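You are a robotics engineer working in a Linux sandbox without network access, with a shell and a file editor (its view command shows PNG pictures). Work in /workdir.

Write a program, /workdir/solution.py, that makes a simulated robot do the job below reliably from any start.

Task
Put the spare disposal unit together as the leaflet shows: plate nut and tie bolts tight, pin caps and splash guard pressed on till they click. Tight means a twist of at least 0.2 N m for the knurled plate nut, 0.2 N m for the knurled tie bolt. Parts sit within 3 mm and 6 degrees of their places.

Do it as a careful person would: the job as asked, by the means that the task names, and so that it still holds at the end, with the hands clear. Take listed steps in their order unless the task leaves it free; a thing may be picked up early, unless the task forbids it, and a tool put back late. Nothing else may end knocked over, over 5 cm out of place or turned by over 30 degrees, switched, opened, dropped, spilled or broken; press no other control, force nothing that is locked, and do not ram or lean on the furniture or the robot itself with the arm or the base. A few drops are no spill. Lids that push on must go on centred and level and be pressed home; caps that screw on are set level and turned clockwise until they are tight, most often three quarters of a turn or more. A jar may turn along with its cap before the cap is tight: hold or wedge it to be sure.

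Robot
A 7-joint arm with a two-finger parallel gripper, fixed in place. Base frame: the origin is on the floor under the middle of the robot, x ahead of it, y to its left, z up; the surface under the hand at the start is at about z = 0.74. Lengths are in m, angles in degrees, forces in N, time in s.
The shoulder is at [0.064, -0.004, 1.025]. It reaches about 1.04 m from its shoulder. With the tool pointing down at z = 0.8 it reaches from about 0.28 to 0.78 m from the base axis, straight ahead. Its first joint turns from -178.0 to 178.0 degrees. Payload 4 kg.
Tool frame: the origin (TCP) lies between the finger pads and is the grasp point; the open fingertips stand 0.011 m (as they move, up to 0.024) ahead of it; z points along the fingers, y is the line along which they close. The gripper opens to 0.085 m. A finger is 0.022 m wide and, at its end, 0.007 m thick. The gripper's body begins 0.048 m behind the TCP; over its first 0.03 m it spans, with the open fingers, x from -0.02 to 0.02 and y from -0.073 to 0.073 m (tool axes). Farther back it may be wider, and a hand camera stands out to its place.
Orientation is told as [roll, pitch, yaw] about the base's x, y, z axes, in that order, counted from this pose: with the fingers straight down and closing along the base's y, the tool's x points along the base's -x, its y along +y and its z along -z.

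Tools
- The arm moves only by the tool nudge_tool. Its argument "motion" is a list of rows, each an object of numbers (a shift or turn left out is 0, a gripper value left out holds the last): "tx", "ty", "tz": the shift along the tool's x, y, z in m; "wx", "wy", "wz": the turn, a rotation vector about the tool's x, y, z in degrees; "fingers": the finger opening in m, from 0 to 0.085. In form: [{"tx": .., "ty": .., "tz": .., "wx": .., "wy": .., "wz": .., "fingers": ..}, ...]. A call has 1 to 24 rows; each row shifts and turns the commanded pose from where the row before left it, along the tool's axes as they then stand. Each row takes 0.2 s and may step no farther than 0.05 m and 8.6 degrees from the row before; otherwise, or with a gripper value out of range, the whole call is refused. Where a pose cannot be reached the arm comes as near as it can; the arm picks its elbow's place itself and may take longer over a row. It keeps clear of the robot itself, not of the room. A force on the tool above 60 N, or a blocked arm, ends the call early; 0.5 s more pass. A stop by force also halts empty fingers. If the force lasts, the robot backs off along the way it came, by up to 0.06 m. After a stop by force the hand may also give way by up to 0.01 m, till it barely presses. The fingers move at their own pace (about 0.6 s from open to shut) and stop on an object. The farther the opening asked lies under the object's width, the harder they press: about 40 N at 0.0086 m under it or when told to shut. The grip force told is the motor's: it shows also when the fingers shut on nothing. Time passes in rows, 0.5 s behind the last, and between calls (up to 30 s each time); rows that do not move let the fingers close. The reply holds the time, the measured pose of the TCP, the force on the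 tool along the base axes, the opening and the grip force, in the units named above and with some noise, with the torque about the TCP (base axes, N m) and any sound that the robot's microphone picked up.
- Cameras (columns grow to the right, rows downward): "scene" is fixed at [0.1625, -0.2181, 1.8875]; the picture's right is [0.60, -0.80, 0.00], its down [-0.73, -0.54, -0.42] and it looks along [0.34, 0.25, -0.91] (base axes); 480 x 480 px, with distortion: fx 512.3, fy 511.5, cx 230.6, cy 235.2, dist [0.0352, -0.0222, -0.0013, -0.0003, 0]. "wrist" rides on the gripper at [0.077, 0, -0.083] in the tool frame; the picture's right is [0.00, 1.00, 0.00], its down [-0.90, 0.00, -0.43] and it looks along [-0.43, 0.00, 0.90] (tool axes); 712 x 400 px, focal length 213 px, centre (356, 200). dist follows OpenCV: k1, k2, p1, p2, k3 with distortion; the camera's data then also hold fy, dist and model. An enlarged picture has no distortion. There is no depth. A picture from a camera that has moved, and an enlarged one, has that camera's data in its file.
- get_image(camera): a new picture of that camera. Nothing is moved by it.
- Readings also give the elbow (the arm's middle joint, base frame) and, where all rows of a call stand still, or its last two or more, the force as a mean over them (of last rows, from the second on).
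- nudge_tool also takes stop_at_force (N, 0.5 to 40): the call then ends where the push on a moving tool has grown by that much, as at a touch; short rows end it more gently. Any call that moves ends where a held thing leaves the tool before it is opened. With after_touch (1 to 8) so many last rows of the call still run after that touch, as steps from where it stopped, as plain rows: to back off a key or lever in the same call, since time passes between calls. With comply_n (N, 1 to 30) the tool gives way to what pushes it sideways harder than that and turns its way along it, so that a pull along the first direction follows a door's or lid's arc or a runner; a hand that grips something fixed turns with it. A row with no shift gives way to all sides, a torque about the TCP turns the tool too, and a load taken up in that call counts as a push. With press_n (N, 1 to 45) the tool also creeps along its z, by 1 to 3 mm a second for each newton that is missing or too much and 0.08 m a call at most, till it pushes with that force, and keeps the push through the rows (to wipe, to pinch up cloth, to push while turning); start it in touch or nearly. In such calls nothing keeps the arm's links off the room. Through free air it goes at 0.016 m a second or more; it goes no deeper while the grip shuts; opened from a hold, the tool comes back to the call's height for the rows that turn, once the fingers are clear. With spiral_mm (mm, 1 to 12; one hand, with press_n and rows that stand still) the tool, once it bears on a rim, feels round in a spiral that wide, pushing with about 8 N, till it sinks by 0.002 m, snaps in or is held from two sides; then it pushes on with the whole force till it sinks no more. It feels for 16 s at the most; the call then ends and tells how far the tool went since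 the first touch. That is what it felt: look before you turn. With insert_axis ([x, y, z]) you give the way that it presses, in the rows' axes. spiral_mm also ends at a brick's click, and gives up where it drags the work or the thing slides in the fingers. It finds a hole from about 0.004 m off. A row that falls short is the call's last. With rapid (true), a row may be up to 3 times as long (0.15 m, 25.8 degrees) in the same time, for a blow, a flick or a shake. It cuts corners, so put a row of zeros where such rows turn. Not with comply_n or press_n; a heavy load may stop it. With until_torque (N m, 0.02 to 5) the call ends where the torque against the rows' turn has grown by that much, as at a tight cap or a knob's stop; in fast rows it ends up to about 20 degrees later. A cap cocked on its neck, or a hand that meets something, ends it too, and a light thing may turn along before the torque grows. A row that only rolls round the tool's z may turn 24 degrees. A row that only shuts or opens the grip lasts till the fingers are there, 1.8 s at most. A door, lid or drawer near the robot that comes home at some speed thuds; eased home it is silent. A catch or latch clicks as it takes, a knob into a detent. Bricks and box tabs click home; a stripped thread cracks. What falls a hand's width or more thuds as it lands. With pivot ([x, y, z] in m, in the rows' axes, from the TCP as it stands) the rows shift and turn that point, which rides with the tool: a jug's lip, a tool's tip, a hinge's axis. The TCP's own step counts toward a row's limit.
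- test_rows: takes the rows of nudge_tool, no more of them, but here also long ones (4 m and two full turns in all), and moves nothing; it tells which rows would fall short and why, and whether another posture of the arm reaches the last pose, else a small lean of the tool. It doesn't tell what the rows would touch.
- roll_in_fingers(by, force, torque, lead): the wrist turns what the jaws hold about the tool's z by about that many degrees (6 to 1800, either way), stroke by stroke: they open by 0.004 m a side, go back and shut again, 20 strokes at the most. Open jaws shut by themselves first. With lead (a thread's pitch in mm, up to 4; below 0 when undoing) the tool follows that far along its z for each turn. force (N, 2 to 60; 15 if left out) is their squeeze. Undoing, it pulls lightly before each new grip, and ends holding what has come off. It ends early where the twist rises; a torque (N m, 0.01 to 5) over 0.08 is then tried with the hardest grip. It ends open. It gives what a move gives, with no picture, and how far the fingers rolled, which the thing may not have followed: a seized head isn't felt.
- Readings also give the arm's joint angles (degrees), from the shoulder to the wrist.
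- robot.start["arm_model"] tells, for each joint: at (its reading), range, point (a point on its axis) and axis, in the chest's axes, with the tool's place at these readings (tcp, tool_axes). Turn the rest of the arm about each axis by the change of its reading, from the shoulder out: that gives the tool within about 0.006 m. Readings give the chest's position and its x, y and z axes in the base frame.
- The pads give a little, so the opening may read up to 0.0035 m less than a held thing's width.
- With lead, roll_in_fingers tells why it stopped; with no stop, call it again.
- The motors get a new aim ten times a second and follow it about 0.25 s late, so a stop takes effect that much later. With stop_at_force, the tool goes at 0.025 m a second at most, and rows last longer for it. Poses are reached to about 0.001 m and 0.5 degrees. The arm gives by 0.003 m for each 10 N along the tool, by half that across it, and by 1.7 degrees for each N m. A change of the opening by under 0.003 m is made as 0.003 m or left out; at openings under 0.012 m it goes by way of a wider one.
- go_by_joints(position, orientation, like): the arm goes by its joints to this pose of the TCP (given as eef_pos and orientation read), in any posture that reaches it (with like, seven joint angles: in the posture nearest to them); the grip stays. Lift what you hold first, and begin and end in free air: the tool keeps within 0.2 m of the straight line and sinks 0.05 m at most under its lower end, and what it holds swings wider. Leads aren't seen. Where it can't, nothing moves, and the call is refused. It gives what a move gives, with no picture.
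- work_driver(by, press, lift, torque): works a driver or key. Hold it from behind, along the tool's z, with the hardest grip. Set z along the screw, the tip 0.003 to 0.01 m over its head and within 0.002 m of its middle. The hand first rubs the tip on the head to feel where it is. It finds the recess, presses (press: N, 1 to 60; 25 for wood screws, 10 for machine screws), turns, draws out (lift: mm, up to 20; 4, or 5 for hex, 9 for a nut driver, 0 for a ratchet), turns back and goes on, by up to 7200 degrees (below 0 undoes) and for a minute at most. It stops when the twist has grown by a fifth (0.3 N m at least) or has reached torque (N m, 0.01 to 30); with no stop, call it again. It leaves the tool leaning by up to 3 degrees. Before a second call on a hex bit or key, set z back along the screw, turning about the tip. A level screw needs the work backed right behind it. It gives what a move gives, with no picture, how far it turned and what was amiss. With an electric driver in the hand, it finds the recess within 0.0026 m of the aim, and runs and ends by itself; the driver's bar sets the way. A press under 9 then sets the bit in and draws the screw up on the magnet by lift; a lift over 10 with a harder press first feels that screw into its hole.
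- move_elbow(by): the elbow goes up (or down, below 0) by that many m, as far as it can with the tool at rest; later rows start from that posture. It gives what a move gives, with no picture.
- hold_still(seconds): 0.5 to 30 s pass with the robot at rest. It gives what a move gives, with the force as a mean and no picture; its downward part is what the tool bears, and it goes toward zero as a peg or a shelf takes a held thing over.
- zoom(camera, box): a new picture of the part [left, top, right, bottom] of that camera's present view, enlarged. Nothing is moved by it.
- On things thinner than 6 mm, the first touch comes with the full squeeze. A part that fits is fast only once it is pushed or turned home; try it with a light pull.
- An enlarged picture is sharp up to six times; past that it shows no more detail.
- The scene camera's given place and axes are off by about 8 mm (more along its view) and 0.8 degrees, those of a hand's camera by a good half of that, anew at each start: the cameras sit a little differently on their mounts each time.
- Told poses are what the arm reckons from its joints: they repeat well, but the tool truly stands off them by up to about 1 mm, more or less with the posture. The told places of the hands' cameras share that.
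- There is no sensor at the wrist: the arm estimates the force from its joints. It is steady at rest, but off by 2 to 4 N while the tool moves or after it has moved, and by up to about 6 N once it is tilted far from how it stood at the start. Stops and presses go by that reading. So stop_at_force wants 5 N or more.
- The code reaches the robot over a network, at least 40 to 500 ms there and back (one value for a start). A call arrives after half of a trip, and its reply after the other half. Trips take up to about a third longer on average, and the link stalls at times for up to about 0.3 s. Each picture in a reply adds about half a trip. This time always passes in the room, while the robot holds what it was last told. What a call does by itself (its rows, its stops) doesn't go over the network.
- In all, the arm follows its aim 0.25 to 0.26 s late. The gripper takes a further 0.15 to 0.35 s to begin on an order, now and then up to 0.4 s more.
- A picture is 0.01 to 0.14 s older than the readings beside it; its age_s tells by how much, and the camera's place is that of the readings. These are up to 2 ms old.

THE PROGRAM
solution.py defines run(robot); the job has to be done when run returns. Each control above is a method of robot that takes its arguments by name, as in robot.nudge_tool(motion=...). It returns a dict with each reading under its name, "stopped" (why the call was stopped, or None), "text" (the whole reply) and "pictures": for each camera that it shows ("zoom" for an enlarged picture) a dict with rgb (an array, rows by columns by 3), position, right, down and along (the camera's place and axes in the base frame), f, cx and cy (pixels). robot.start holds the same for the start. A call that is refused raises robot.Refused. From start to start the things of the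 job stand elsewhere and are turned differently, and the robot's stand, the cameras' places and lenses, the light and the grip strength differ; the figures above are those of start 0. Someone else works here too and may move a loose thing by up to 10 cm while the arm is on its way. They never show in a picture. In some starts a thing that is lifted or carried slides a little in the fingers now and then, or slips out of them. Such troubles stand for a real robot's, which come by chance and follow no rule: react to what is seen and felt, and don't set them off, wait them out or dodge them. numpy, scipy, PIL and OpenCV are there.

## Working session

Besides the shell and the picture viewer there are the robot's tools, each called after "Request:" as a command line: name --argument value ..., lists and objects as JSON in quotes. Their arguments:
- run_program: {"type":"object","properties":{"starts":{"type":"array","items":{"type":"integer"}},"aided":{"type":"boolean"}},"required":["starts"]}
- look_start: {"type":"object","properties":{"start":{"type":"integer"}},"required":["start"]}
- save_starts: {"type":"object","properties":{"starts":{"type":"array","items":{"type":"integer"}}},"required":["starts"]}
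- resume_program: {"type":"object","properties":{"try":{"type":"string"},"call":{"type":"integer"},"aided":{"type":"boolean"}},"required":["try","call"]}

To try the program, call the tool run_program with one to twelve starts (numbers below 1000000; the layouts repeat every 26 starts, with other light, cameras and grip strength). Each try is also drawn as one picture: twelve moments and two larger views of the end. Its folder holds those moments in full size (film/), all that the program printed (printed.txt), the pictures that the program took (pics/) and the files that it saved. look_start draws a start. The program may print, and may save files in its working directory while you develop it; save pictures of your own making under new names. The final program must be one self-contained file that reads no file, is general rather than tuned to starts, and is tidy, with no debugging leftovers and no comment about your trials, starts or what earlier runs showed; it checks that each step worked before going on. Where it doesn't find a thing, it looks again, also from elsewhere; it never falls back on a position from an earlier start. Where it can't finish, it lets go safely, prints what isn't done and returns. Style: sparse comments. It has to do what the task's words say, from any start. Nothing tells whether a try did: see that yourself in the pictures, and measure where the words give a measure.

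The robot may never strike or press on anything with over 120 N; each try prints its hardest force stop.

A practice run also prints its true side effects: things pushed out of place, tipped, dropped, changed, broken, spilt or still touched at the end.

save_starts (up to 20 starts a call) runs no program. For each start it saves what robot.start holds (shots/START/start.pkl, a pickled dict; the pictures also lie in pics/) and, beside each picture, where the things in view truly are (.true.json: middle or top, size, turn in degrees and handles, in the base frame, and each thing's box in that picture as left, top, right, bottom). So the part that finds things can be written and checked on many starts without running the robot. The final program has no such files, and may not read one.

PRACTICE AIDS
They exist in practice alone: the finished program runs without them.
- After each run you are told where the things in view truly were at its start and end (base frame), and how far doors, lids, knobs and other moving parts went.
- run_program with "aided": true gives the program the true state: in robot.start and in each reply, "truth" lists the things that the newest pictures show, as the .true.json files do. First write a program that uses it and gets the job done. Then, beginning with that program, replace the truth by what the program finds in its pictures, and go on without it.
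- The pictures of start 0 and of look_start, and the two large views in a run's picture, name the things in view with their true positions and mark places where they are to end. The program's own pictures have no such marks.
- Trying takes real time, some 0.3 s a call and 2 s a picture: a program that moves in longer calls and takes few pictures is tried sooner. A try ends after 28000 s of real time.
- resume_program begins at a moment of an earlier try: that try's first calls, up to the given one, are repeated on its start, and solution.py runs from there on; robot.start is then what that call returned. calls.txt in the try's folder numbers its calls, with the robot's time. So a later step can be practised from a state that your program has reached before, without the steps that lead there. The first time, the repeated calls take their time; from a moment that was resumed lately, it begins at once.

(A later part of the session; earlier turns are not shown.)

```bash
cd /workdir && cat src/g_hand.py
```

```text
# ---------------------------------------------------------------- handling the parts

# A grip: distance from the part's axis, width, the heights between which it holds, and from which sides.
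Grip = namedtuple("Grip", "radius width low top sides", defaults=[range(0, 360, 15)])
# push: distance from the axis and opening at which the fingertips press on the part's top.
# seat: its height on its base; entry and release: how far above that it engages and is let go.
Part = namedtuple("Part", "name grips push base seat entry release")
PARTS = {
    "seal": Part("shaft seal", [Grip(0, 30, 1.5, 8)], (0, 14), "motor", 85.5, 36.5, 0),
    "plate": Part("turning plate", [Grip(0, 28, 5.5, 15, np.arange(7.5, 360, 15))], (0, 14), "motor", 93.3, 28.7, 0),
    "nut": Part("plate nut", [Grip(0, 26, 8, 20)], None, "motor", 109.3, 12.7, 9),
    "lug": Part("swivel lug", [Grip(0, 26.8, 2, 10, (90, 270)), Grip(0, 12.9, 2, 10, (0, 180))],
                (0, 14), "plate", 4, 18, 0),
    "cap": Part("pin cap", [Grip(0, 14, 3, 11)], (0, 0), "plate", 14.3, 8, 1.5),
    "ring": Part("slotted ring", [Grip(48.9, 5.3, 20, 35)], (49.5, 0), "motor", 85.3, 19.7, 0),
    "gasket": Part("gasket", [Grip(56.4, 11.2, 1.8, 5.5)], (48.9, 12), "motor", 105, 15.5, 14.0),
    "hopper": Part("hopper", [Grip(39.8, 6.4, 64, 86)], (0, 74), "motor", 110.9, 13.1, 0),
    "bolt": Part("tie bolt", [Grip(0, 25, 76, 88), Grip(0, 6, 45, 63), Grip(0, 6, 20, 40)],
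                 None, "motor", 95.7, 9.3, 5.3),
    "mount": Part("mounting ring", [Grip(48.9, 13.4, 4, 9)], (39.8, 13), "hopper", 54, 32, 28.6),
    "guard": Part("splash guard", [Grip(34, 28, 6, 16)], (0, 74), "hopper", 75, 11, 7),
}
PITCH = {"nut": 1.5, "bolt": 1.0}
CLICKING = ("cap", "guard")
LEANS = (0, -8, 8, -15, 15, -22, 22, -30, 30, -38, 38)
ASIDE = ((0, 0), (0, 0), (1, 0), (-1, 0), (0, 1), (0, -1), (2, 0), (-2, 0))
Plan = namedtuple("Plan", "grasp width seat")
Site = namedtuple("Site", "base place entry release")


def takes(thing, grip, leans):
    """Tool poses that take a resting part in that grip, leaning by these angles from its axis."""
    T, tip, lying = thing.T, finger_tip(grip.width), tilt_of(thing.T) > 45
    for side, flip, lean in itertools.product(grip.sides, (0, 180) if grip.radius else (0,), leans):
        R = T[:3, :3] @ rotz(side - 90 + flip) @ DOWN @ rot([0, lean, 0])
        middle = apply(T, polar(grip.radius, side, (grip.low * (not thing.toppled) + grip.top) / 2))
        if lying:
            floor = max(thing.points[:, 2].min() + 2 + (grip.width / 2 + 12.5) * abs(R[2, 1]), middle[2] - 10)
        else:
            floor = apply(T, polar(grip.radius, side, grip.low))[2]
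        steep = -R[2, 2] > (0.9 if thing.toppled else 0.45)
        if steep and (middle[2] > floor + 2 if lying else abs(R[2, 1]) < 0.16):
            along = np.clip(-12 * R[2, 0], -3, 3)
            depth = (middle[2] - floor - (11 - abs(along)) * abs(R[2, 0])) / -R[2, 2]
            yield pose(middle - R @ [along, 0, tip - depth], R)


def free_opening(kind, width):
    """The opening at which the fingers can be lifted off a part."""
    return (25 if kind == "bolt" else width) + 8


def period_of(kind):
    return 0 if kind == "bolt" else LOOKS[kind][2]


def seat_of(site, base=None):
    base = site.base.T if base is None else base
    return pose(base[:3, 3], rotz(bearing(base[:, 0]))) @ pose(site.place)


def ends(site, kind):
    """The poses in which a part may be let go at a site."""
    return [seat_of(site) @ pose(site.release * UP, rotz(turn)) for turn in range(0, 360, period_of(kind) or 15)]


def aligned(seat, thing):
    """The seat, turned as near to a part's pose as that part's symmetry allows."""
    turn, period = rotvec(seat[:3, :3].T @ thing.T[:3, :3])[2], period_of(thing.kind)
    return seat @ pose(R=rotz(period * round(turn / period) if period else turn))


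class Handler(Bench):
    """Picks parts up and puts them down."""

    def over_unit(self, seat):
        """How far above that seat a part clears the whole unit."""
        return max(t.points[:, 2].max() for t in self.things if t.on_unit) + 12 - seat[2, 3]

    def strain(self, T, rise):
        lean, wrist = 180 - tilt_of(T), apply(T, -self.arm.hand * UP)
        room = min(self.arm.room(T), self.arm.room(raised(T, rise)))
        if room < 0 or cv2.pointPolygonTest(self.area, wrist[:2].tolist(), True) < -140:
            return math.inf
        room = min(room, 165 - 0.4 * lean - abs(self.arm.joints(T)[6]))
        return math.inf if room < 0 else 0.1 * max(0, 10 - room) + (lean / 20) ** 1.5

    def crowding(self, T, opening, but=None):
        room = self.clearance([raised(T, h) for h in (0, 3, 12, 24, 40, 60, 85, 115, 150)], opening, but)
        return math.inf if room < 0 else 0.4 * max(0, 3.5 - room) + 3 * max(0, 1 - room)

    def hindrance(self, T, width, thing):
        """As crowding, for fingers that must also catch nothing else as they close."""
        return math.inf if self.clearance([T], width + 4, thing) < 0 else self.crowding(T, width + 10)

    def easiest(self, poses, rise, opening, but, extra=lambda T: 0.0):
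        """The hand pose that is best reached from above."""
        roll = self.arm.reply["joint angles"][6]
        costs = [(self.strain(T, rise) + self.crowding(T, opening, but) + extra(T)
                  + abs(self.arm.joints(T)[6] - roll) / 400, T) for T in poses if self.strain(T, rise) < math.inf]
        cost, best = min(costs, key=lambda c: c[0], default=(math.inf, None))
        if cost == math.inf:
            raise Trouble("the hand has no room there")
        return best

    def plan(self, thing, seats, leans=None):
        """The easiest grasp that also lets the hand bring the part down to one of the seats."""
        arm, options, known = self.arm, [], {}

        def once(measure, T, *more):
            key = (measure.__name__, *np.round(T[:3].ravel(), 2))
            if key not in known:
                known[key] = measure(T, *more)
            return known[key]

        rise = max(self.over_unit(seats[0]), 45)
        leans = leans or (range(-60, 11, 10) if thing.kind == "bolt" else LEANS)
        picks = [(rank, grip.width, pick) for rank, grip in enumerate(PARTS[thing.kind].grips)
                 for pick in takes(thing, grip, leans)]
        for rank, width, pick in picks:
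            grasp, strain = inv(pick) @ thing.T, self.strain(pick, 45) + 2 * rank + 15 * abs(pick[2, 1])
            for seat in seats if strain < math.inf else ():
                place = seat @ inv(grasp)
                cost = strain + once(self.strain, place, rise) if abs(place[2, 1]) < 0.3 else math.inf
                if cost < math.inf:
                    roll = [arm.reply["joint angles"][6], once(arm.joints, pick)[6], once(arm.joints, place)[6]]
                    options.append((cost + np.abs(np.diff(roll)).sum() / 400, pick, place, Plan(grasp, width, seat)))
        least, best = math.inf, None
        for cost, pick, place, plan in sorted(options, key=lambda o: o[0]):
            if cost >= least:
                break
            cost += once(self.hindrance, pick, plan.width, thing)
            if cost < least:
                cost += once(self.crowding, place, free_opening(thing.kind, plan.width), thing)
            if cost < least:
                least, best = cost, plan
        return best

    def pick(self, thing, plan):
        arm, (grasp, width, _) = self.arm, plan
        self.travel(raised(thing.T @ inv(grasp), 45), width + 10)
        self.confirm(thing)
        goal = thing.T @ inv(grasp)
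        if gap(arm.aim, goal)[1] > 20 or min(self.clearance([goal], width + more, thing) for more in (4, 10)) < -1:
            raise Trouble("it lies otherwise than it seemed")
        arm.move(raised(goal, 32))
        if arm.lower(goal, 5) > 2:
            self.lose(thing, "the fingers met something")
        # A hard grip squashes the seal's bore.
        arm.grip(width - (4 if thing.kind == "seal" else 9))
        lag = inv(arm.tool) @ goal
        self.grasp = pose(lag[:3, 3] * [1, 0, 1], rot(rotvec(lag[:3, :3]) * [0, 1, 0])) @ grasp
        self.held, self.width, self.target = thing, width, None
        if not self.holds():
            self.lose(thing, "the fingers did not close on it")
        arm.move(raised(arm.aim, 45), 20)

    def holds(self):
        return max(1, self.width - 6) < self.arm.opening < self.width + 3 and self.arm.reply["gripper_force"] > 2

    def check_grasp(self):
        """Sees how the held part sits in the fingers."""
        thing = self.held
        if not self.holds():
            raise Trouble("it slipped out of the fingers")
        view = self.look_at(thing, 8)
        axes, pivot = view.tool[:3, :3], apply(view.tool, 18 * UP)
        fits = []
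        for span, swings in ((1.5, [0]), (7, range(-15, 16, 3))):
            poses = [nudged(thing.T, np.r_[0, 0, 0, axes @ [side, swing, 0]], pivot)
                     for swing in swings for side in ((-1.5, 0, 1.5) if thing.kind == "bolt" else [0])]
            T = scan(view, thing.shape, poses, span, 0.5, axes[:, [0, 2 if span > 2 else 1]].T)
            T = true_up(view, thing.kind, scan(view, thing.shape, [T], 0.5, 0.25, axes[:, :2].T))
            T = fit([view], thing.shape, T, [0.6 * span, 0.5, 0.6 * span, 1, 2, 1], (8, 6, 4, 3, 2, 2), axes, pivot)
            fits.append((shown(view, thing.shape, T) - 0.015 * span, T))
        score, thing.T = max(fits, key=lambda f: f[0])
        if score < 0.25:
            raise Trouble("it does not sit well in the fingers")
        self.grasp = inv(view.tool) @ thing.T

    def release(self):
        thing, arm = self.held, self.arm
        thing.T, self.held = arm.tool @ self.grasp, None
        arm.grip(free_opening(thing.kind, self.width))
        self.lift(35)

    def set_down(self, rests):
        """Puts the held part on the table, in one of these poses."""
        thing, arm = self.held, self.arm
        self.target, opening = None, free_opening(thing.kind, self.width)
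        goal = self.easiest([raised(T, 1) @ inv(self.grasp) for T in rests], 45, opening, thing)
        self.travel(raised(goal, 45))
        arm.lower(raised(goal, max(0, TABLE - apply(goal, hand_balls(arm.opening)[:, :3])[:, 2].min())), 4)
        self.release()
        thing.T = goal @ self.grasp
        topple = (thing.resting_tilt - tilt_of(thing.T)) * unit(np.cross(UP, thing.T[:3, 2]))
        T = nudged(thing.T, np.r_[0, 0, 0, topple], thing.middle)
        thing.T = raised(T, TABLE - underside(thing.kind, T))

    def rests(self, thing, tilt):
        spins = range(0, 180, 30) if thing.resting_tilt == 180 else [0]
        return [rest(thing.kind, spot, turn, tilt) @ pose(R=rotz(spin))
                for spot in self.free_spots(thing) for turn in range(0, 360, 30) for spin in spins]

    def sight(self, site):
        """Where a seat is, as seen from the hand's present place."""
        base, mouth = site.base, apply(seat_of(site), site.entry * UP)
        view = self.look_at(base, 25, mouth[None]) if self.held.kind == "bolt" else self.look_at(base)
        if base.kind == "plate":
            base.T = pose(base.T[:3, 3], true_up(view, base.kind, base.T)[:3, :3])
        T = scan(view, base.shape, [base.T], 1.0, 0.25, view.camera[:3, :2].T)
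        sigma = [0.5, 0.5, 0.3, 0, 0, 2 * (base.kind == "plate")]
        return seat_of(site, fit([view], base.shape, T, sigma, (4, 3, 2, 2)))

    def bring_near(self, base):
        """Carries the held part low over the table, for as much of the way as is free."""
        arm, middle = self.arm, apply(self.arm.aim @ self.grasp, self.held.shape.ball[0])
        turn = wrap(bearing(base.middle - arm.shoulder) - bearing(middle - arm.shoulder))
        way = arm.line(nudged(arm.aim, np.r_[(base.middle - middle)[:2], 0, 0, 0, turn], middle), 10)
        free = list(itertools.takewhile(lambda T: arm.room(T) >= 0 and self.clearance([T], arm.opening) > 12, way))
        if len(free) > 8:
            arm.move(free[-5])

    def carry(self, site, end):
        self.target = site
        self.bring_near(site.base)
        self.travel(raised(end, max(site.entry - site.release + 12, self.over_unit(end))) @ inv(self.grasp))
        self.check_grasp()

    def insert(self, site):
        """Brings the held part down to where it is let go, and tells its seat."""
        thing, arm, depth = self.held, self.arm, site.entry - site.release
        goal = raised(aligned(seat_of(site), thing), site.release) @ inv(self.grasp)
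        for aside in ASIDE:
            if arm.room(raised(goal, depth + 6)) < -4 or self.clearance([goal], arm.opening, thing) < -3:
                raise Trouble("the hand has no room there")
            arm.lower(raised(goal, depth + 6), 5)
            self.check_grasp()
            seat = aligned(self.sight(site), thing)
            goal = shifted(raised(seat, site.release) @ inv(self.grasp), rotz(bearing(arm.aim[:, 1]) + 90)[:, :2] @ aside)
            arm.move(raised(goal, depth + 3))
            for above in (depth - 8, 0) if depth > 30 else (0,):
                if (short := arm.lower(raised(goal, above), 2)) > 2:
                    break
            print("DEPTH", thing.kind, (arm.tool[:3, 3] - goal[:3, 3]).round(2))
            if not self.holds():
                raise Trouble("it slipped out of the fingers")
            if short < 2:
                return seat
            arm.move(raised(goal, depth + 9), 10)
        raise Trouble("it does not go into its place")

    def inspect(self, thing, seat, entry):
        """Looks how a part stands over its seat."""
        view = self.look_at(thing, 10)
        heights = np.arange(0, min(entry, 36) + 3, 1.5)
        square, askew = [raised(seat, h) for h in heights], []
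        if thing.kind in ("gasket", "mount", "ring", "guard"):
            askew = [raised(seat, h) @ pose(R=rot(polar(tilt, side)))
                     for h in heights[2::2] for tilt in (4, 8) if h > 0.7 * tilt for side in range(0, 360, 45)]
        if thing.kind == "bolt":
            askew = [nudged(raised(seat, h), np.r_[0, 0, 0, polar(tilt, side)], apply(seat, 66 * UP))
                     for h in (1, 9) for tilt in range(2, 17, 2) for side in range(0, 360, 15)]
        fits = []
        for poses in filter(None, (square, askew)):
            T = true_up(view, thing.kind, scan(view, thing.shape, poses, 0.5, 0.5))
            T = fit([view], thing.shape, T, [0.6, 0.6, 1.5, 1, 1, 2 if period_of(thing.kind) else 0])
            fits.append((shown(view, thing.shape, T) - 0.05 * (poses is askew), T))
        score, thing.T = max(fits, key=lambda f: f[0])
        if score < 0.4:
            self.lose(thing, "it is not seen in its place")

    def stands(self, thing):
        """The holes of the block, in which a lying bolt can be stood up."""
        if thing.kind != "bolt" or tilt_of(thing.T) < 45:
            return []
        block = self.loose("block", thing.T)
        self.look_down(block.middle, 270)
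        self.confirm(block)
        return [Site(block, (x, 0, 6), 34, 4) for x in (0, -60, 60)]

    def regrasp(self, thing, site):
        """Leaves a part where it can be taken in a better grasp."""
        stands = self.stands(thing)
        for stand in stands:
            if plan := self.plan(thing, ends(stand, thing.kind)):
                self.pick(thing, plan)
                self.carry(stand, plan.seat)
                seat = self.insert(stand)
                self.release()
                return self.inspect(thing, seat, stand.entry)
        # A toppled part is turned most of the way on to its next side, and settles there.
        tilt = thing.resting_tilt - 70 * thing.toppled
        for onward in [site] + stands[:1]:
            rests = [T for T in self.rests(thing, tilt)
                     if thing.kind != "bolt" or self.plan(Thing(thing.kind, T), ends(onward, thing.kind))]
            if plan := rests and self.plan(thing, rests, range(-180, 180, 10)):
                self.pick(thing, plan)
                return self.set_down([plan.seat])
        self.lose(thing, "it lies where the hand cannot take it")

    def fetch(self, thing, site):
        """Takes a part and carries it over that site."""
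        for _ in range(5):
            if plan := not thing.toppled and self.plan(thing, ends(site, thing.kind)):
                self.pick(thing, plan)
                return self.carry(site, plan.seat)
            self.regrasp(thing, site)
        raise Trouble("no grasp brings it to its place")

    def recover(self):
        """Gets the hand free and empty after a mishap."""
        arm, thing, site = self.arm, self.held, self.target
        if thing:
            thing.T = arm.tool @ self.grasp
        if thing and self.holds():
            self.lift(np.clip(self.over_unit(thing.T), 0, 110))
            return self.set_down(self.rests(thing, thing.resting_tilt))
        if thing:
            self.forget(thing)
        arm.grip(free_opening(thing and thing.kind, arm.opening))
        self.lift(40 * (arm.aim[2, 3] < TABLE + 300))
        if thing and site and apart(thing.T, seat_of(site)) < 50:
            # It may have fallen into its place.
            thing.T = aligned(seat_of(site), thing)
            self.things.append(thing)
            self.inspect(thing, thing.T, site.entry)
            thing.on_unit = site.base.on_unit
```

```bash
cd /workdir && cat src/h_job.py && cat dev/x_log.py && cat dev/ov.sh dev/sh.sh dev/ed.py dev/x_drop.py
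```

```text
# ---------------------------------------------------------------- the job

TWIST = 0.35
TRIES = 10


class Job(Handler):
    def site(self, kind, place):
        part = PARTS[kind]
        return Site(self.the(part.base), (*place[:2], part.seat), part.entry, part.release)

    def occupant(self, kind, site):
        return next((t for t in self.all(kind) if t.on_unit and apart(t.T, seat_of(site)) < 25), None)

    def sits(self, thing, site, height=0.0):
        """Looks whether a part sits squarely, no more than that high over its seat."""
        self.inspect(thing, aligned(seat_of(site), thing), site.entry)
        seat = aligned(seat_of(site), thing)
        return thing.T[2, 3] - seat[2, 3] < height + 2.2 and gap(seat, thing.T)[1] < 4.5 and apart(seat, thing.T) < 3

    def put_on(self, thing, site):
        arm = self.arm
        if thing.kind == "bolt":
            ears = [Site(self.the("hopper"), (*hole[:2], -15), 69, site.entry + 9) for hole in HOLES]
            ear = min(ears, key=lambda e: apart(seat_of(e), seat_of(site)))
            self.fetch(thing, ear._replace(release=site.release))
            self.insert(ear)
            self.check_grasp()
        else:
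            self.fetch(thing, site)
        self.insert(site)
        if thing.kind == "cap":
            start = arm.aim
            arm.feel(arm.line(raised(start, -22), 1.5), 28)
            arm.move(raised(start, arm.tool[2, 3] - start[2, 3]), 6)
        thing.on_unit = True
        self.release()
        return thing

    def press(self, thing, seat, force):
        """Pushes a part down with the fingertips, on its high side if it is a ring."""
        part, arm = PARTS[thing.kind], self.arm
        radius, opening = part.push
        top = part.grips[0].top + finger_tip(opening)
        rise = max(0, thing.T[2, 3] - seat[2, 3]) + 15
        poses = [seat @ pose(polar(radius, side, top), rotz(side + flip) @ DOWN)
                 for side in ((90,) if thing.kind == "lug" else range(0, 360, 15)) for flip in (-90, 90)]
        goal = self.easiest(poses, rise, opening, thing, lambda T: (T[:2, 3] - seat[:2, 3]) @ thing.T[:2, 2])
        self.travel(raised(goal, rise), opening)
        arm.feel(arm.line(raised(goal, -0.7 * force), 2), force)
        print("DEPTH press", thing.kind, (arm.tool[:3, 3] - goal[:3, 3]).round(2))
        arm.move(raised(goal, rise), 10)
        self.lift(20)

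    def install(self, kind, place):
        part, site, clicks = PARTS[kind], self.site(kind, place), self.arm.clicks
        thing = self.occupant(kind, site) or self.put_on(self.loose(kind, seat_of(site)), site)
        forces = [32, 38, 40] if kind in CLICKING else [10, 15] if part.push else []
        firm = kind not in CLICKING or self.arm.clicks > clicks
        while not (self.sits(thing, site, part.release if kind in PITCH else 0) and firm):
            if not forces or apart(thing.T, seat_of(site)) > 4:
                thing.on_unit = False
                raise Trouble("it does not sit in its place")
            self.press(thing, aligned(seat_of(site), thing), forces.pop(0))
            firm = True

    def tighten(self, kind, place):
        arm, grip, site = self.arm, PARTS[kind].grips[0], self.site(kind, place)
        if not self.occupant(kind, site):
            self.install(kind, place)
        thing, seat = self.occupant(kind, site), seat_of(site)
        thing.T = raised(seat, thing.T[2, 3] - seat[2, 3])
        goal = self.easiest(takes(thing, grip, [0]), 18, grip.width + 12, thing, lambda T: abs(arm.joints(T)[6]) / 100)
        self.travel(raised(goal, 18), grip.width + 10)
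        arm.lower(goal, 5)
        for _ in range(5):
            stopped = arm.call("roll_in_fingers", by=1800, torque=TWIST, lead=PITCH[kind])["stopped"]
            arm.aim = arm.tool
            if stopped:
                break
        arm.grip(grip.width + 12)
        self.lift(35)
        if not self.sits(thing, site) or "twist" not in (stopped or ""):
            # Where the thread has not taken, the part is put in anew.
            thing.on_unit = thing.T[2, 3] - seat[2, 3] < site.release - 1
            raise Trouble("it did not come tight")

    def carry_out(self, action, kind, place):
        for attempt in range(TRIES):
            try:
                if attempt:
                    self.recover()
                return action(self, kind, place)
            except Trouble as trouble:
                if attempt == TRIES - 1 or isinstance(trouble, Hopeless):
                    raise

    def withdraw(self):
        for _ in range(2):
            with contextlib.suppress(Trouble):
                if self.held:
                    self.recover()
        with contextlib.suppress(Trouble):
            if self.held:
                self.arm.lower(raised(self.arm.aim, TABLE - self.arm.aim[2, 3]), 5)
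                self.release()
            self.lift(max(0, TABLE + 330 - self.arm.aim[2, 3]))


AXIS = [np.zeros(3)]
PINS = [polar(PIN_RADIUS, side) for side in (0, 180)]
HOLES = [polar(EAR_RADIUS, ear) for ear in EARS]
LEAFLET = [
    (Job.install, "seal", AXIS), (Job.install, "plate", AXIS), (Job.install, "nut", AXIS), (Job.tighten, "nut", AXIS),
    (Job.install, "lug", PINS), (Job.install, "cap", PINS), (Job.install, "ring", AXIS),
    (Job.install, "gasket", AXIS), (Job.install, "hopper", AXIS), (Job.install, "bolt", HOLES),
    (Job.tighten, "bolt", HOLES + HOLES[:2]), (Job.install, "mount", AXIS), (Job.install, "guard", AXIS),
]
STEPS = [(action, kind, place) for action, kind, places in LEAFLET for place in places]


def run(robot):
    job, left = Job(robot), list(STEPS)
    try:
        job.survey()
        while left:
            job.carry_out(*left[0])
            left.pop(0)
        print("The disposal unit is put together.")
    except Trouble as trouble:
        undone = dict.fromkeys("%s the %s" % (action.__name__, PARTS[kind].name) for action, kind, _ in left)
        print("Stopped, as %s. Not done: %s." % (trouble, ", ".join(undone)))
    job.withdraw()


# ================= development logging (not part of the final program)
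import pickle,time,sys,traceback,os
np.set_printoptions(precision=2,suppress=True,linewidth=200)
_out=open('out.txt','w');_n=[0];_truth=[[]];_t0=time.time()
_print=print
def P(*a): _print(*a,file=_out,flush=True)
def print(*a):
    P(*a)
    if not str(a[0]).startswith('DEPTH'): _print(*a)
def fmt(T): return f"{np.round(T[:3,3],2)} tilt {tilt_of(T):.1f} yaw {bearing(T[:,0]):.1f}"
class Spy:
    def __init__(s,r): s.r=r;s.start=r.start;s.Refused=r.Refused
    def __getattr__(s,name):
        def f(**a):
            try: r=getattr(s.r,name)(**a)
            except s.r.Refused as e: P('   REFUSED',name,e);raise
            _n[0]+=1
            if r.get('truth'): _truth[0]=r['truth']
            if name not in('zoom','get_image'):
                m=a.pop('motion',None);a=a if name!='go_by_joints' else {}
                o=(f"{len(m)} rows"+(f" f={m[0]['fingers']*1000:.1f}" if 'fingers' in m[0] else '') if m else name)
                extra=[l for l in r['text'].split('\n') if l.split(':')[0] not in('clock','eef_pos','orientation','force','torque','grip_width','gripper_force','joint angles','elbow','chest position','chest axes','mean force','truth',"joints allow a turn about the tool's z of") and l.strip()]
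                P(f"   #{_n[0]} t={r['clock']:.0f} {o} {a or ''} -> {np.round(1000*np.array(r['eef_pos']),1)} F{r['force']} w={r['grip_width']*1000:.1f}/{r['gripper_force']:.0f} j3={r['joint angles'][2]:.0f} j7={r['joint angles'][6]:.0f}",'| '.join(extra).replace(": the force on the tool changed by as much as was asked; the commanded pose now lies on the row's line, as far along as the tool got",' (force)')[:400],'STOP' if r['stopped'] else '',r.get('heard') or '')
            return r
        return f
def _draw(v,sh,T):
    im=v.rgb.copy();Pn,uv,n=v.outline(sh,T)
    if len(Pn):
        d,w=v.match(uv,n,3)
        for p,ok in zip(uv,(abs(d)<1.5)&(w>.4)):
            cv2.circle(im,tuple(int(x) for x in np.round(p*8)),8,(0,255,0) if ok else (255,0,255),-1,cv2.LINE_AA,3)
    return im
def _err(kind,shape,R):
    if kind not in PARTS: return ''
    Q=apply(R,shape.points);m=apply(R,(shape.points.min(0)+shape.points.max(0))/2)
    E=[m-1000*np.array(t['centre']) for t in _truth[0] if PARTS[kind].name in t['name']]
    return f"err={np.round(min(E,key=np.linalg.norm),1)}" if E else ''
_fit=fit;_fits=[]
def fit(views,shape,T,*a,**k):
    R=_fit(views,shape,T,*a,**k)
    st=[f.name for f in traceback.extract_stack()]
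    if 'take_stock' not in st and 'calibrate' not in st and 'detect' not in st and 'true_up' not in st and ('recognise' not in st or st[-2]=='_recog'):
        kind=next((k for k,s in SHAPES.items() if s is shape),'?');v=views[-1]
        who=[s for s in st if s not in('fit','settle','wrapped','<listcomp>','<genexpr>','<lambda>')][-1]
        ag=agreement(v,shape,R,max(1.5,0.35*v.f/np.linalg.norm(R[:3,3]-v.camera[:3,3])))
        A=v.tool[:3,:3]
        P(f" fit#{_n[0]} {who} {kind} {fmt(R)} d={R[:3,3]-T[:3,3]} tool d={(R[:3,3]-T[:3,3])@A} r={rotvec(R[:3,:3]@T[:3,:3].T)@A} ag={ag:.2f} n={len(v.outline(shape,R)[0])}",_err(kind,shape,R))
        im=_draw(v,shape,R);cv2.putText(im,f"{_n[0]} {who} {kind} {ag:.2f}",(5,20),0,.7,(255,255,0),2)
        cv2.imwrite(f"f{_n[0]:03d}_{kind}{'b'*bool(_fits and _fits[-1]['n']==_n[0])}.jpg",im[...,::-1])
        if _fits and _fits[-1]['n']==_n[0]: return R
        _fits.append(dict(png=cv2.imencode('.png',v.rgb)[1],n=_n[0],who=who,kind=kind,T0=T,T=R,camera=v.camera,tool=v.tool,f=v.f,centre=v.centre,screens=[(next((k for k,s in SHAPES.items() if s is x[0]),'fingers'),x[1]) for x in v.screens],opening=_job[0].arm.opening,truth=_truth[0]))
    return R
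_job=[None]
_rec=Bench.recognise;_la=Bench.look_at;_lastview=[0]
def _look_at(self,*a,**k): _lastview[0]=_la(self,*a,**k);return _lastview[0]
def confirm(self,thing):
    _job[0]=self;r=_rec(self,thing);fit([_lastview[0]],thing.shape,thing.T,[0]*6,(2,));return r
Bench.look_at=_look_at;Bench.recognise=confirm
def _wrap(cls,name,after=None):
    if not hasattr(cls,name): return
    f=getattr(cls,name)
    def wrapped(self,*a,**k):
        _job[0]=self;t=time.time()
        if not after: P(f"== {name}",*[getattr(x,'kind',x) for x in a if isinstance(x,(str,Thing,int,float))],f'(call {_n[0]}, real {time.time()-_t0:.0f})')
        try: r=f(self,*a,**k)
        except Trouble as e: P(' TROUBLE in',name,e);raise
        if after: after(self,r,time.time()-t,*a)
        return r
    wrapped.__name__=name;setattr(cls,name,wrapped)
def _plan(self,r,t,thing,*a):
    if thing not in self.things: return
    if r is None: return P(f' plan {thing.kind} None {t:.1f}s')
    a,b=thing.T@inv(r.grasp),r.seat@inv(r.grasp)
    P(f' plan {thing.kind} {fmt(thing.T)} pick lean {180-tilt_of(a):.0f} q={self.arm.joints(a).round()} place lean {180-tilt_of(b):.0f} q={np.round(self.arm.joints(b) if self.arm.joints(b) is not None else 0)} {t:.1f}s')
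def _stock(self,r,t,*a):
    new=[x for x in self.things if not hasattr(x,'told')]
    for x in new: x.told=1
    P(f' stock {t:.1f}s',*[f"{x.kind}{np.round(x.middle).astype(int)}" for x in new],'missing',self.missing())
_wrap(Job,'plan',_plan);_wrap(Bench,'take_stock',_stock)
_wrap(Bench,'calibrate',lambda s,r,t,*a:P(' calib',s.camera.correction[:3,3],rotvec(s.camera.correction[:3,:3]),fmt(s.the('motor').T)))
for _m in('install','tighten','search','set_down','regrasp','press','recover'): _wrap(Job,_m)
STEPS[:]=[(getattr(Job,a.__name__),k,p) for a,k,p in STEPS]
_inst=Job.carry_out;_step=[0]
def _lag(name):
    f=getattr(Arm,name)
    def g(self,goal,*a,**k):
        r=f(self,goal,*a,**k)
        if traceback.extract_stack()[-2].name=='insert': P('    lag',name,self.tool[:3,3]-goal[:3,3],rotvec(self.tool[:3,:3]@goal[:3,:3].T))
        return r
    setattr(Arm,name,g)
_lag('move');_lag('lower')
def _state(job): return dict(things=[dict(t.__dict__,shape=None) for t in job.things],X=job.camera.correction,off=job.camera.offsets,aim=job.arm.aim,step=_step[0],n=_n[0],rest={k:v for k,v in job.__dict__.items() if k not in('arm','camera','scene','things','held','target')})
def _install(self,*a,**k):
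    pickle.dump(_state(self),open(f'state{_n[0]}.pkl','wb'))
    if _step[0]>=LAST: raise SystemExit
    r=_inst(self,*a,**k);_step[0]+=1
    P(' truth',[(np.round(1000*np.array(t['centre'])).tolist(),t.get('turn_deg',t.get('yaw'))) for t in _truth[0] if PARTS[a[1]].name in t['name']])
    return r
Job.carry_out=_install
RESUME=None;LAST=99
_run=run
def run(robot):
    spy=Spy(robot)
    if RESUME:
        d=os.path.dirname(RESUME);S=pickle.load(open(RESUME,'rb'));now=robot.start
        spy.start=dict(pickle.load(open(d+'/start.pkl','rb')));_n[0]=S['n'];_step[0]=S['step']
        def survey(job):
            job.arm.call('hold_still',seconds=0.5);job.arm.aim=S['aim'];job.__dict__.update(S['rest']);job.camera.correction=S['X'];job.camera.offsets=S['off']
            for t in S['things']:
                x=Thing(t['kind'],t['T']);x.__dict__.update(t,shape=x.shape);job.things.append(x)
        Job.survey=survey;del STEPS[:S['step']]
    pickle.dump(dict(spy.start),open('start.pkl','wb'))
    try: _run(spy)
    except SystemExit: pass
    except Exception: P(traceback.format_exc());_print(traceback.format_exc()[-100:])
    pickle.dump(_fits,open('fits.pkl','wb'))
    P('END real',time.time()-_t0,'cpu',time.process_time())
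#!/bin/sh
# ov.sh RUNPREFIX : troubles of each run
for d in /workdir/runs/$1*; do echo ">> $(basename $d)"; awk '/^== (install|tighten)/{k=$2" "$3} /^   #/{n=$1} /TROUBLE/{if(n!=m){sub(/ TROUBLE in [a-z_]+ /,"");sub(/a move fell short .stopped in row [0-9]+: /,"");print n,k,":",substr($0,1,50)};m=n} /^== (press|regrasp)/{print n,$2,$3} /^END|^The disposal|^Stopped/{print substr($0,1,60)}' $d/out.txt | uniq -f1 | head -${2:-14}; done
#!/bin/sh
# sh.sh run from to : compact log between call numbers
python - "$@" <<'P'
import sys,re
a=sys.argv[1:];n=0;print('>>',a[0])
for l in open(f'/workdir/runs/{a[0]}/out.txt'):
    m=re.match(r' +(?:fit)?#(\d+)',l);n=int(m[1]) if m else n
    if int(a[1])<=n<=int(a[2]) and not l.startswith('    lag') and (len(a)<4 or re.search(a[3],l)):
        l=re.sub(r" d=.*? ag=",' ag=',l);l=re.sub(r"\{'stop_at_force': (\d+)\}",r'sf\1',l);l=re.sub(r" t=\d+| n=\d+| j3=\S+ j7=\S+|\{.*?\}| rows|_by_joints|_in_fingers| ->",'',l)
        print(re.sub(r' +',' ',l.strip()).replace('[ ','[')[:170])
P
def sub(f,a,b,n=1):
    f='/workdir/'+(f if '/' in f else __import__('glob').glob('src/'+f+'*',root_dir='/workdir')[0])
    s=open(f).read(); assert s.count(a)==n,(f,a,s.count(a)); open(f,'w').write(s.replace(a,b))

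def cut(f,a,b,new):
    import glob
    f=glob.glob('/workdir/src/'+f+'*')[0];s=open(f).read();i=s.index(a);j=s.index(b,i) if b else len(s);old=s[i:j]
    open(f,'w').write(s[:i]+new+s[j:]);return old

import random
def _collect(robot):
    job=Job(robot);job.survey();arm=job.arm;D=[];rng=np.random.default_rng(int(abs(job.the('motor').T[0,3])*1000))
    def truth(kind,avoid):
        L=[t for t in _truth[0] if PARTS[kind].name in t['name'] and all(np.linalg.norm(1000*np.array(t['centre'])-a)>(20 if kind=='bolt' else 5) for a in avoid)]
        return L[0] if L else None
    def pack(v): return dict(png=cv2.imencode('.png',v.rgb)[1],camera=v.camera,tool=v.tool,f=v.f,centre=v.centre,opening=arm.opening,screens=[(t.kind,t.T) for t in job.things])
    for thing in [t for k in PARTS for t in job.all(k)]:
      try:
        kind=thing.kind;site=Site(job.the('motor'),(0,0,{'mount':165,'guard':186,'bolt':150}.get(kind,110)),30,0)
        plan=job.plan(thing,ends(site,kind)) or job.plan(thing,[raised(thing.T,100)])
        if not plan: continue
        job.pick(thing,plan)
        goal=raised(plan.seat,42)@inv(job.grasp);a=job.within_reach(raised(arm.aim,max(0,goal[2,3]+18-arm.aim[2,3])));b=job.within_reach(raised(goal,18))
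        way=arm.line(a,30)+[T for p,q in itertools.pairwise(arm.swing(a,b)[:-1:3]+[b]) for T in arm.line(q,45,p)]
        k=int(rng.uniform(1,0.75*len(way)))
        if kind in('nut','cap','lug') and rng.random()<.7:
            arm.move(a);way=arm.line(a@pose(R=rot([0,rng.choice([-55,55]) if arm.room(a@pose(R=rot([0,55,0])))>0 else -55,0])));k=len(way)-1;way+=way[-1:]*2
        way=way[:min(24,k+3)];rows=arm.rows(way)
        for r in rows[min(k,len(rows)-2):]: r['fingers']=(job.width+4)/1000
        arm.call('nudge_tool',motion=rows);arm.aim=arm.tool;thing.T=arm.tool@job.grasp;job.forget(thing);arm.grip(job.width+20);arm.call('hold_still',seconds=2)
        others=[t.middle for t in job.all(kind)]
        wide=job.look_down(thing.middle,330);robot.get_image(camera='wrist');t=truth(kind,others)
        P('DROP',kind,'from',thing.middle.round(),t and (t['centre'],t['tilt']))
        if not t: continue
        c=1000*np.array(t['centre']);r=thing.shape.ball[1]+10
        if not wide.covers(wide.project(c),30): wide=job.look_down(c,330)
        zoom=job.camera.look(c+CUBE*[r,r,10])
        e=dict(kind=kind,truth=t,start=thing.middle,wide=pack(wide),zoom=pack(zoom));D.append(e)
        T=rest(kind,c[:2],t['yaw'],t['tilt'] if t['tilt']>45 else 0);x=Thing(kind,T);x.T=shifted(T,c-x.middle)
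        job.things.append(x)
        R=rotz(bearing(c)+rng.uniform(-90,90))@DOWN;g=PARTS[kind].grips[0]
        job.travel(job.within_reach(pose(c+R[:,1]*g.radius+(g.top/2+58)*UP,R)),g.width+10)
        job.things.remove(x);e['close']=pack(job.camera.look(c+CUBE*[r,r,15],most=2.8 if kind=='nut' else 6));e['truth2']=truth(kind,others);job.things.append(x)
      except Trouble as err:
        P('TROUBLE',err)
        with contextlib.suppress(Trouble): job.recover()
      pickle.dump(D,open('drops.pkl','wb'))
_run=_collect
```

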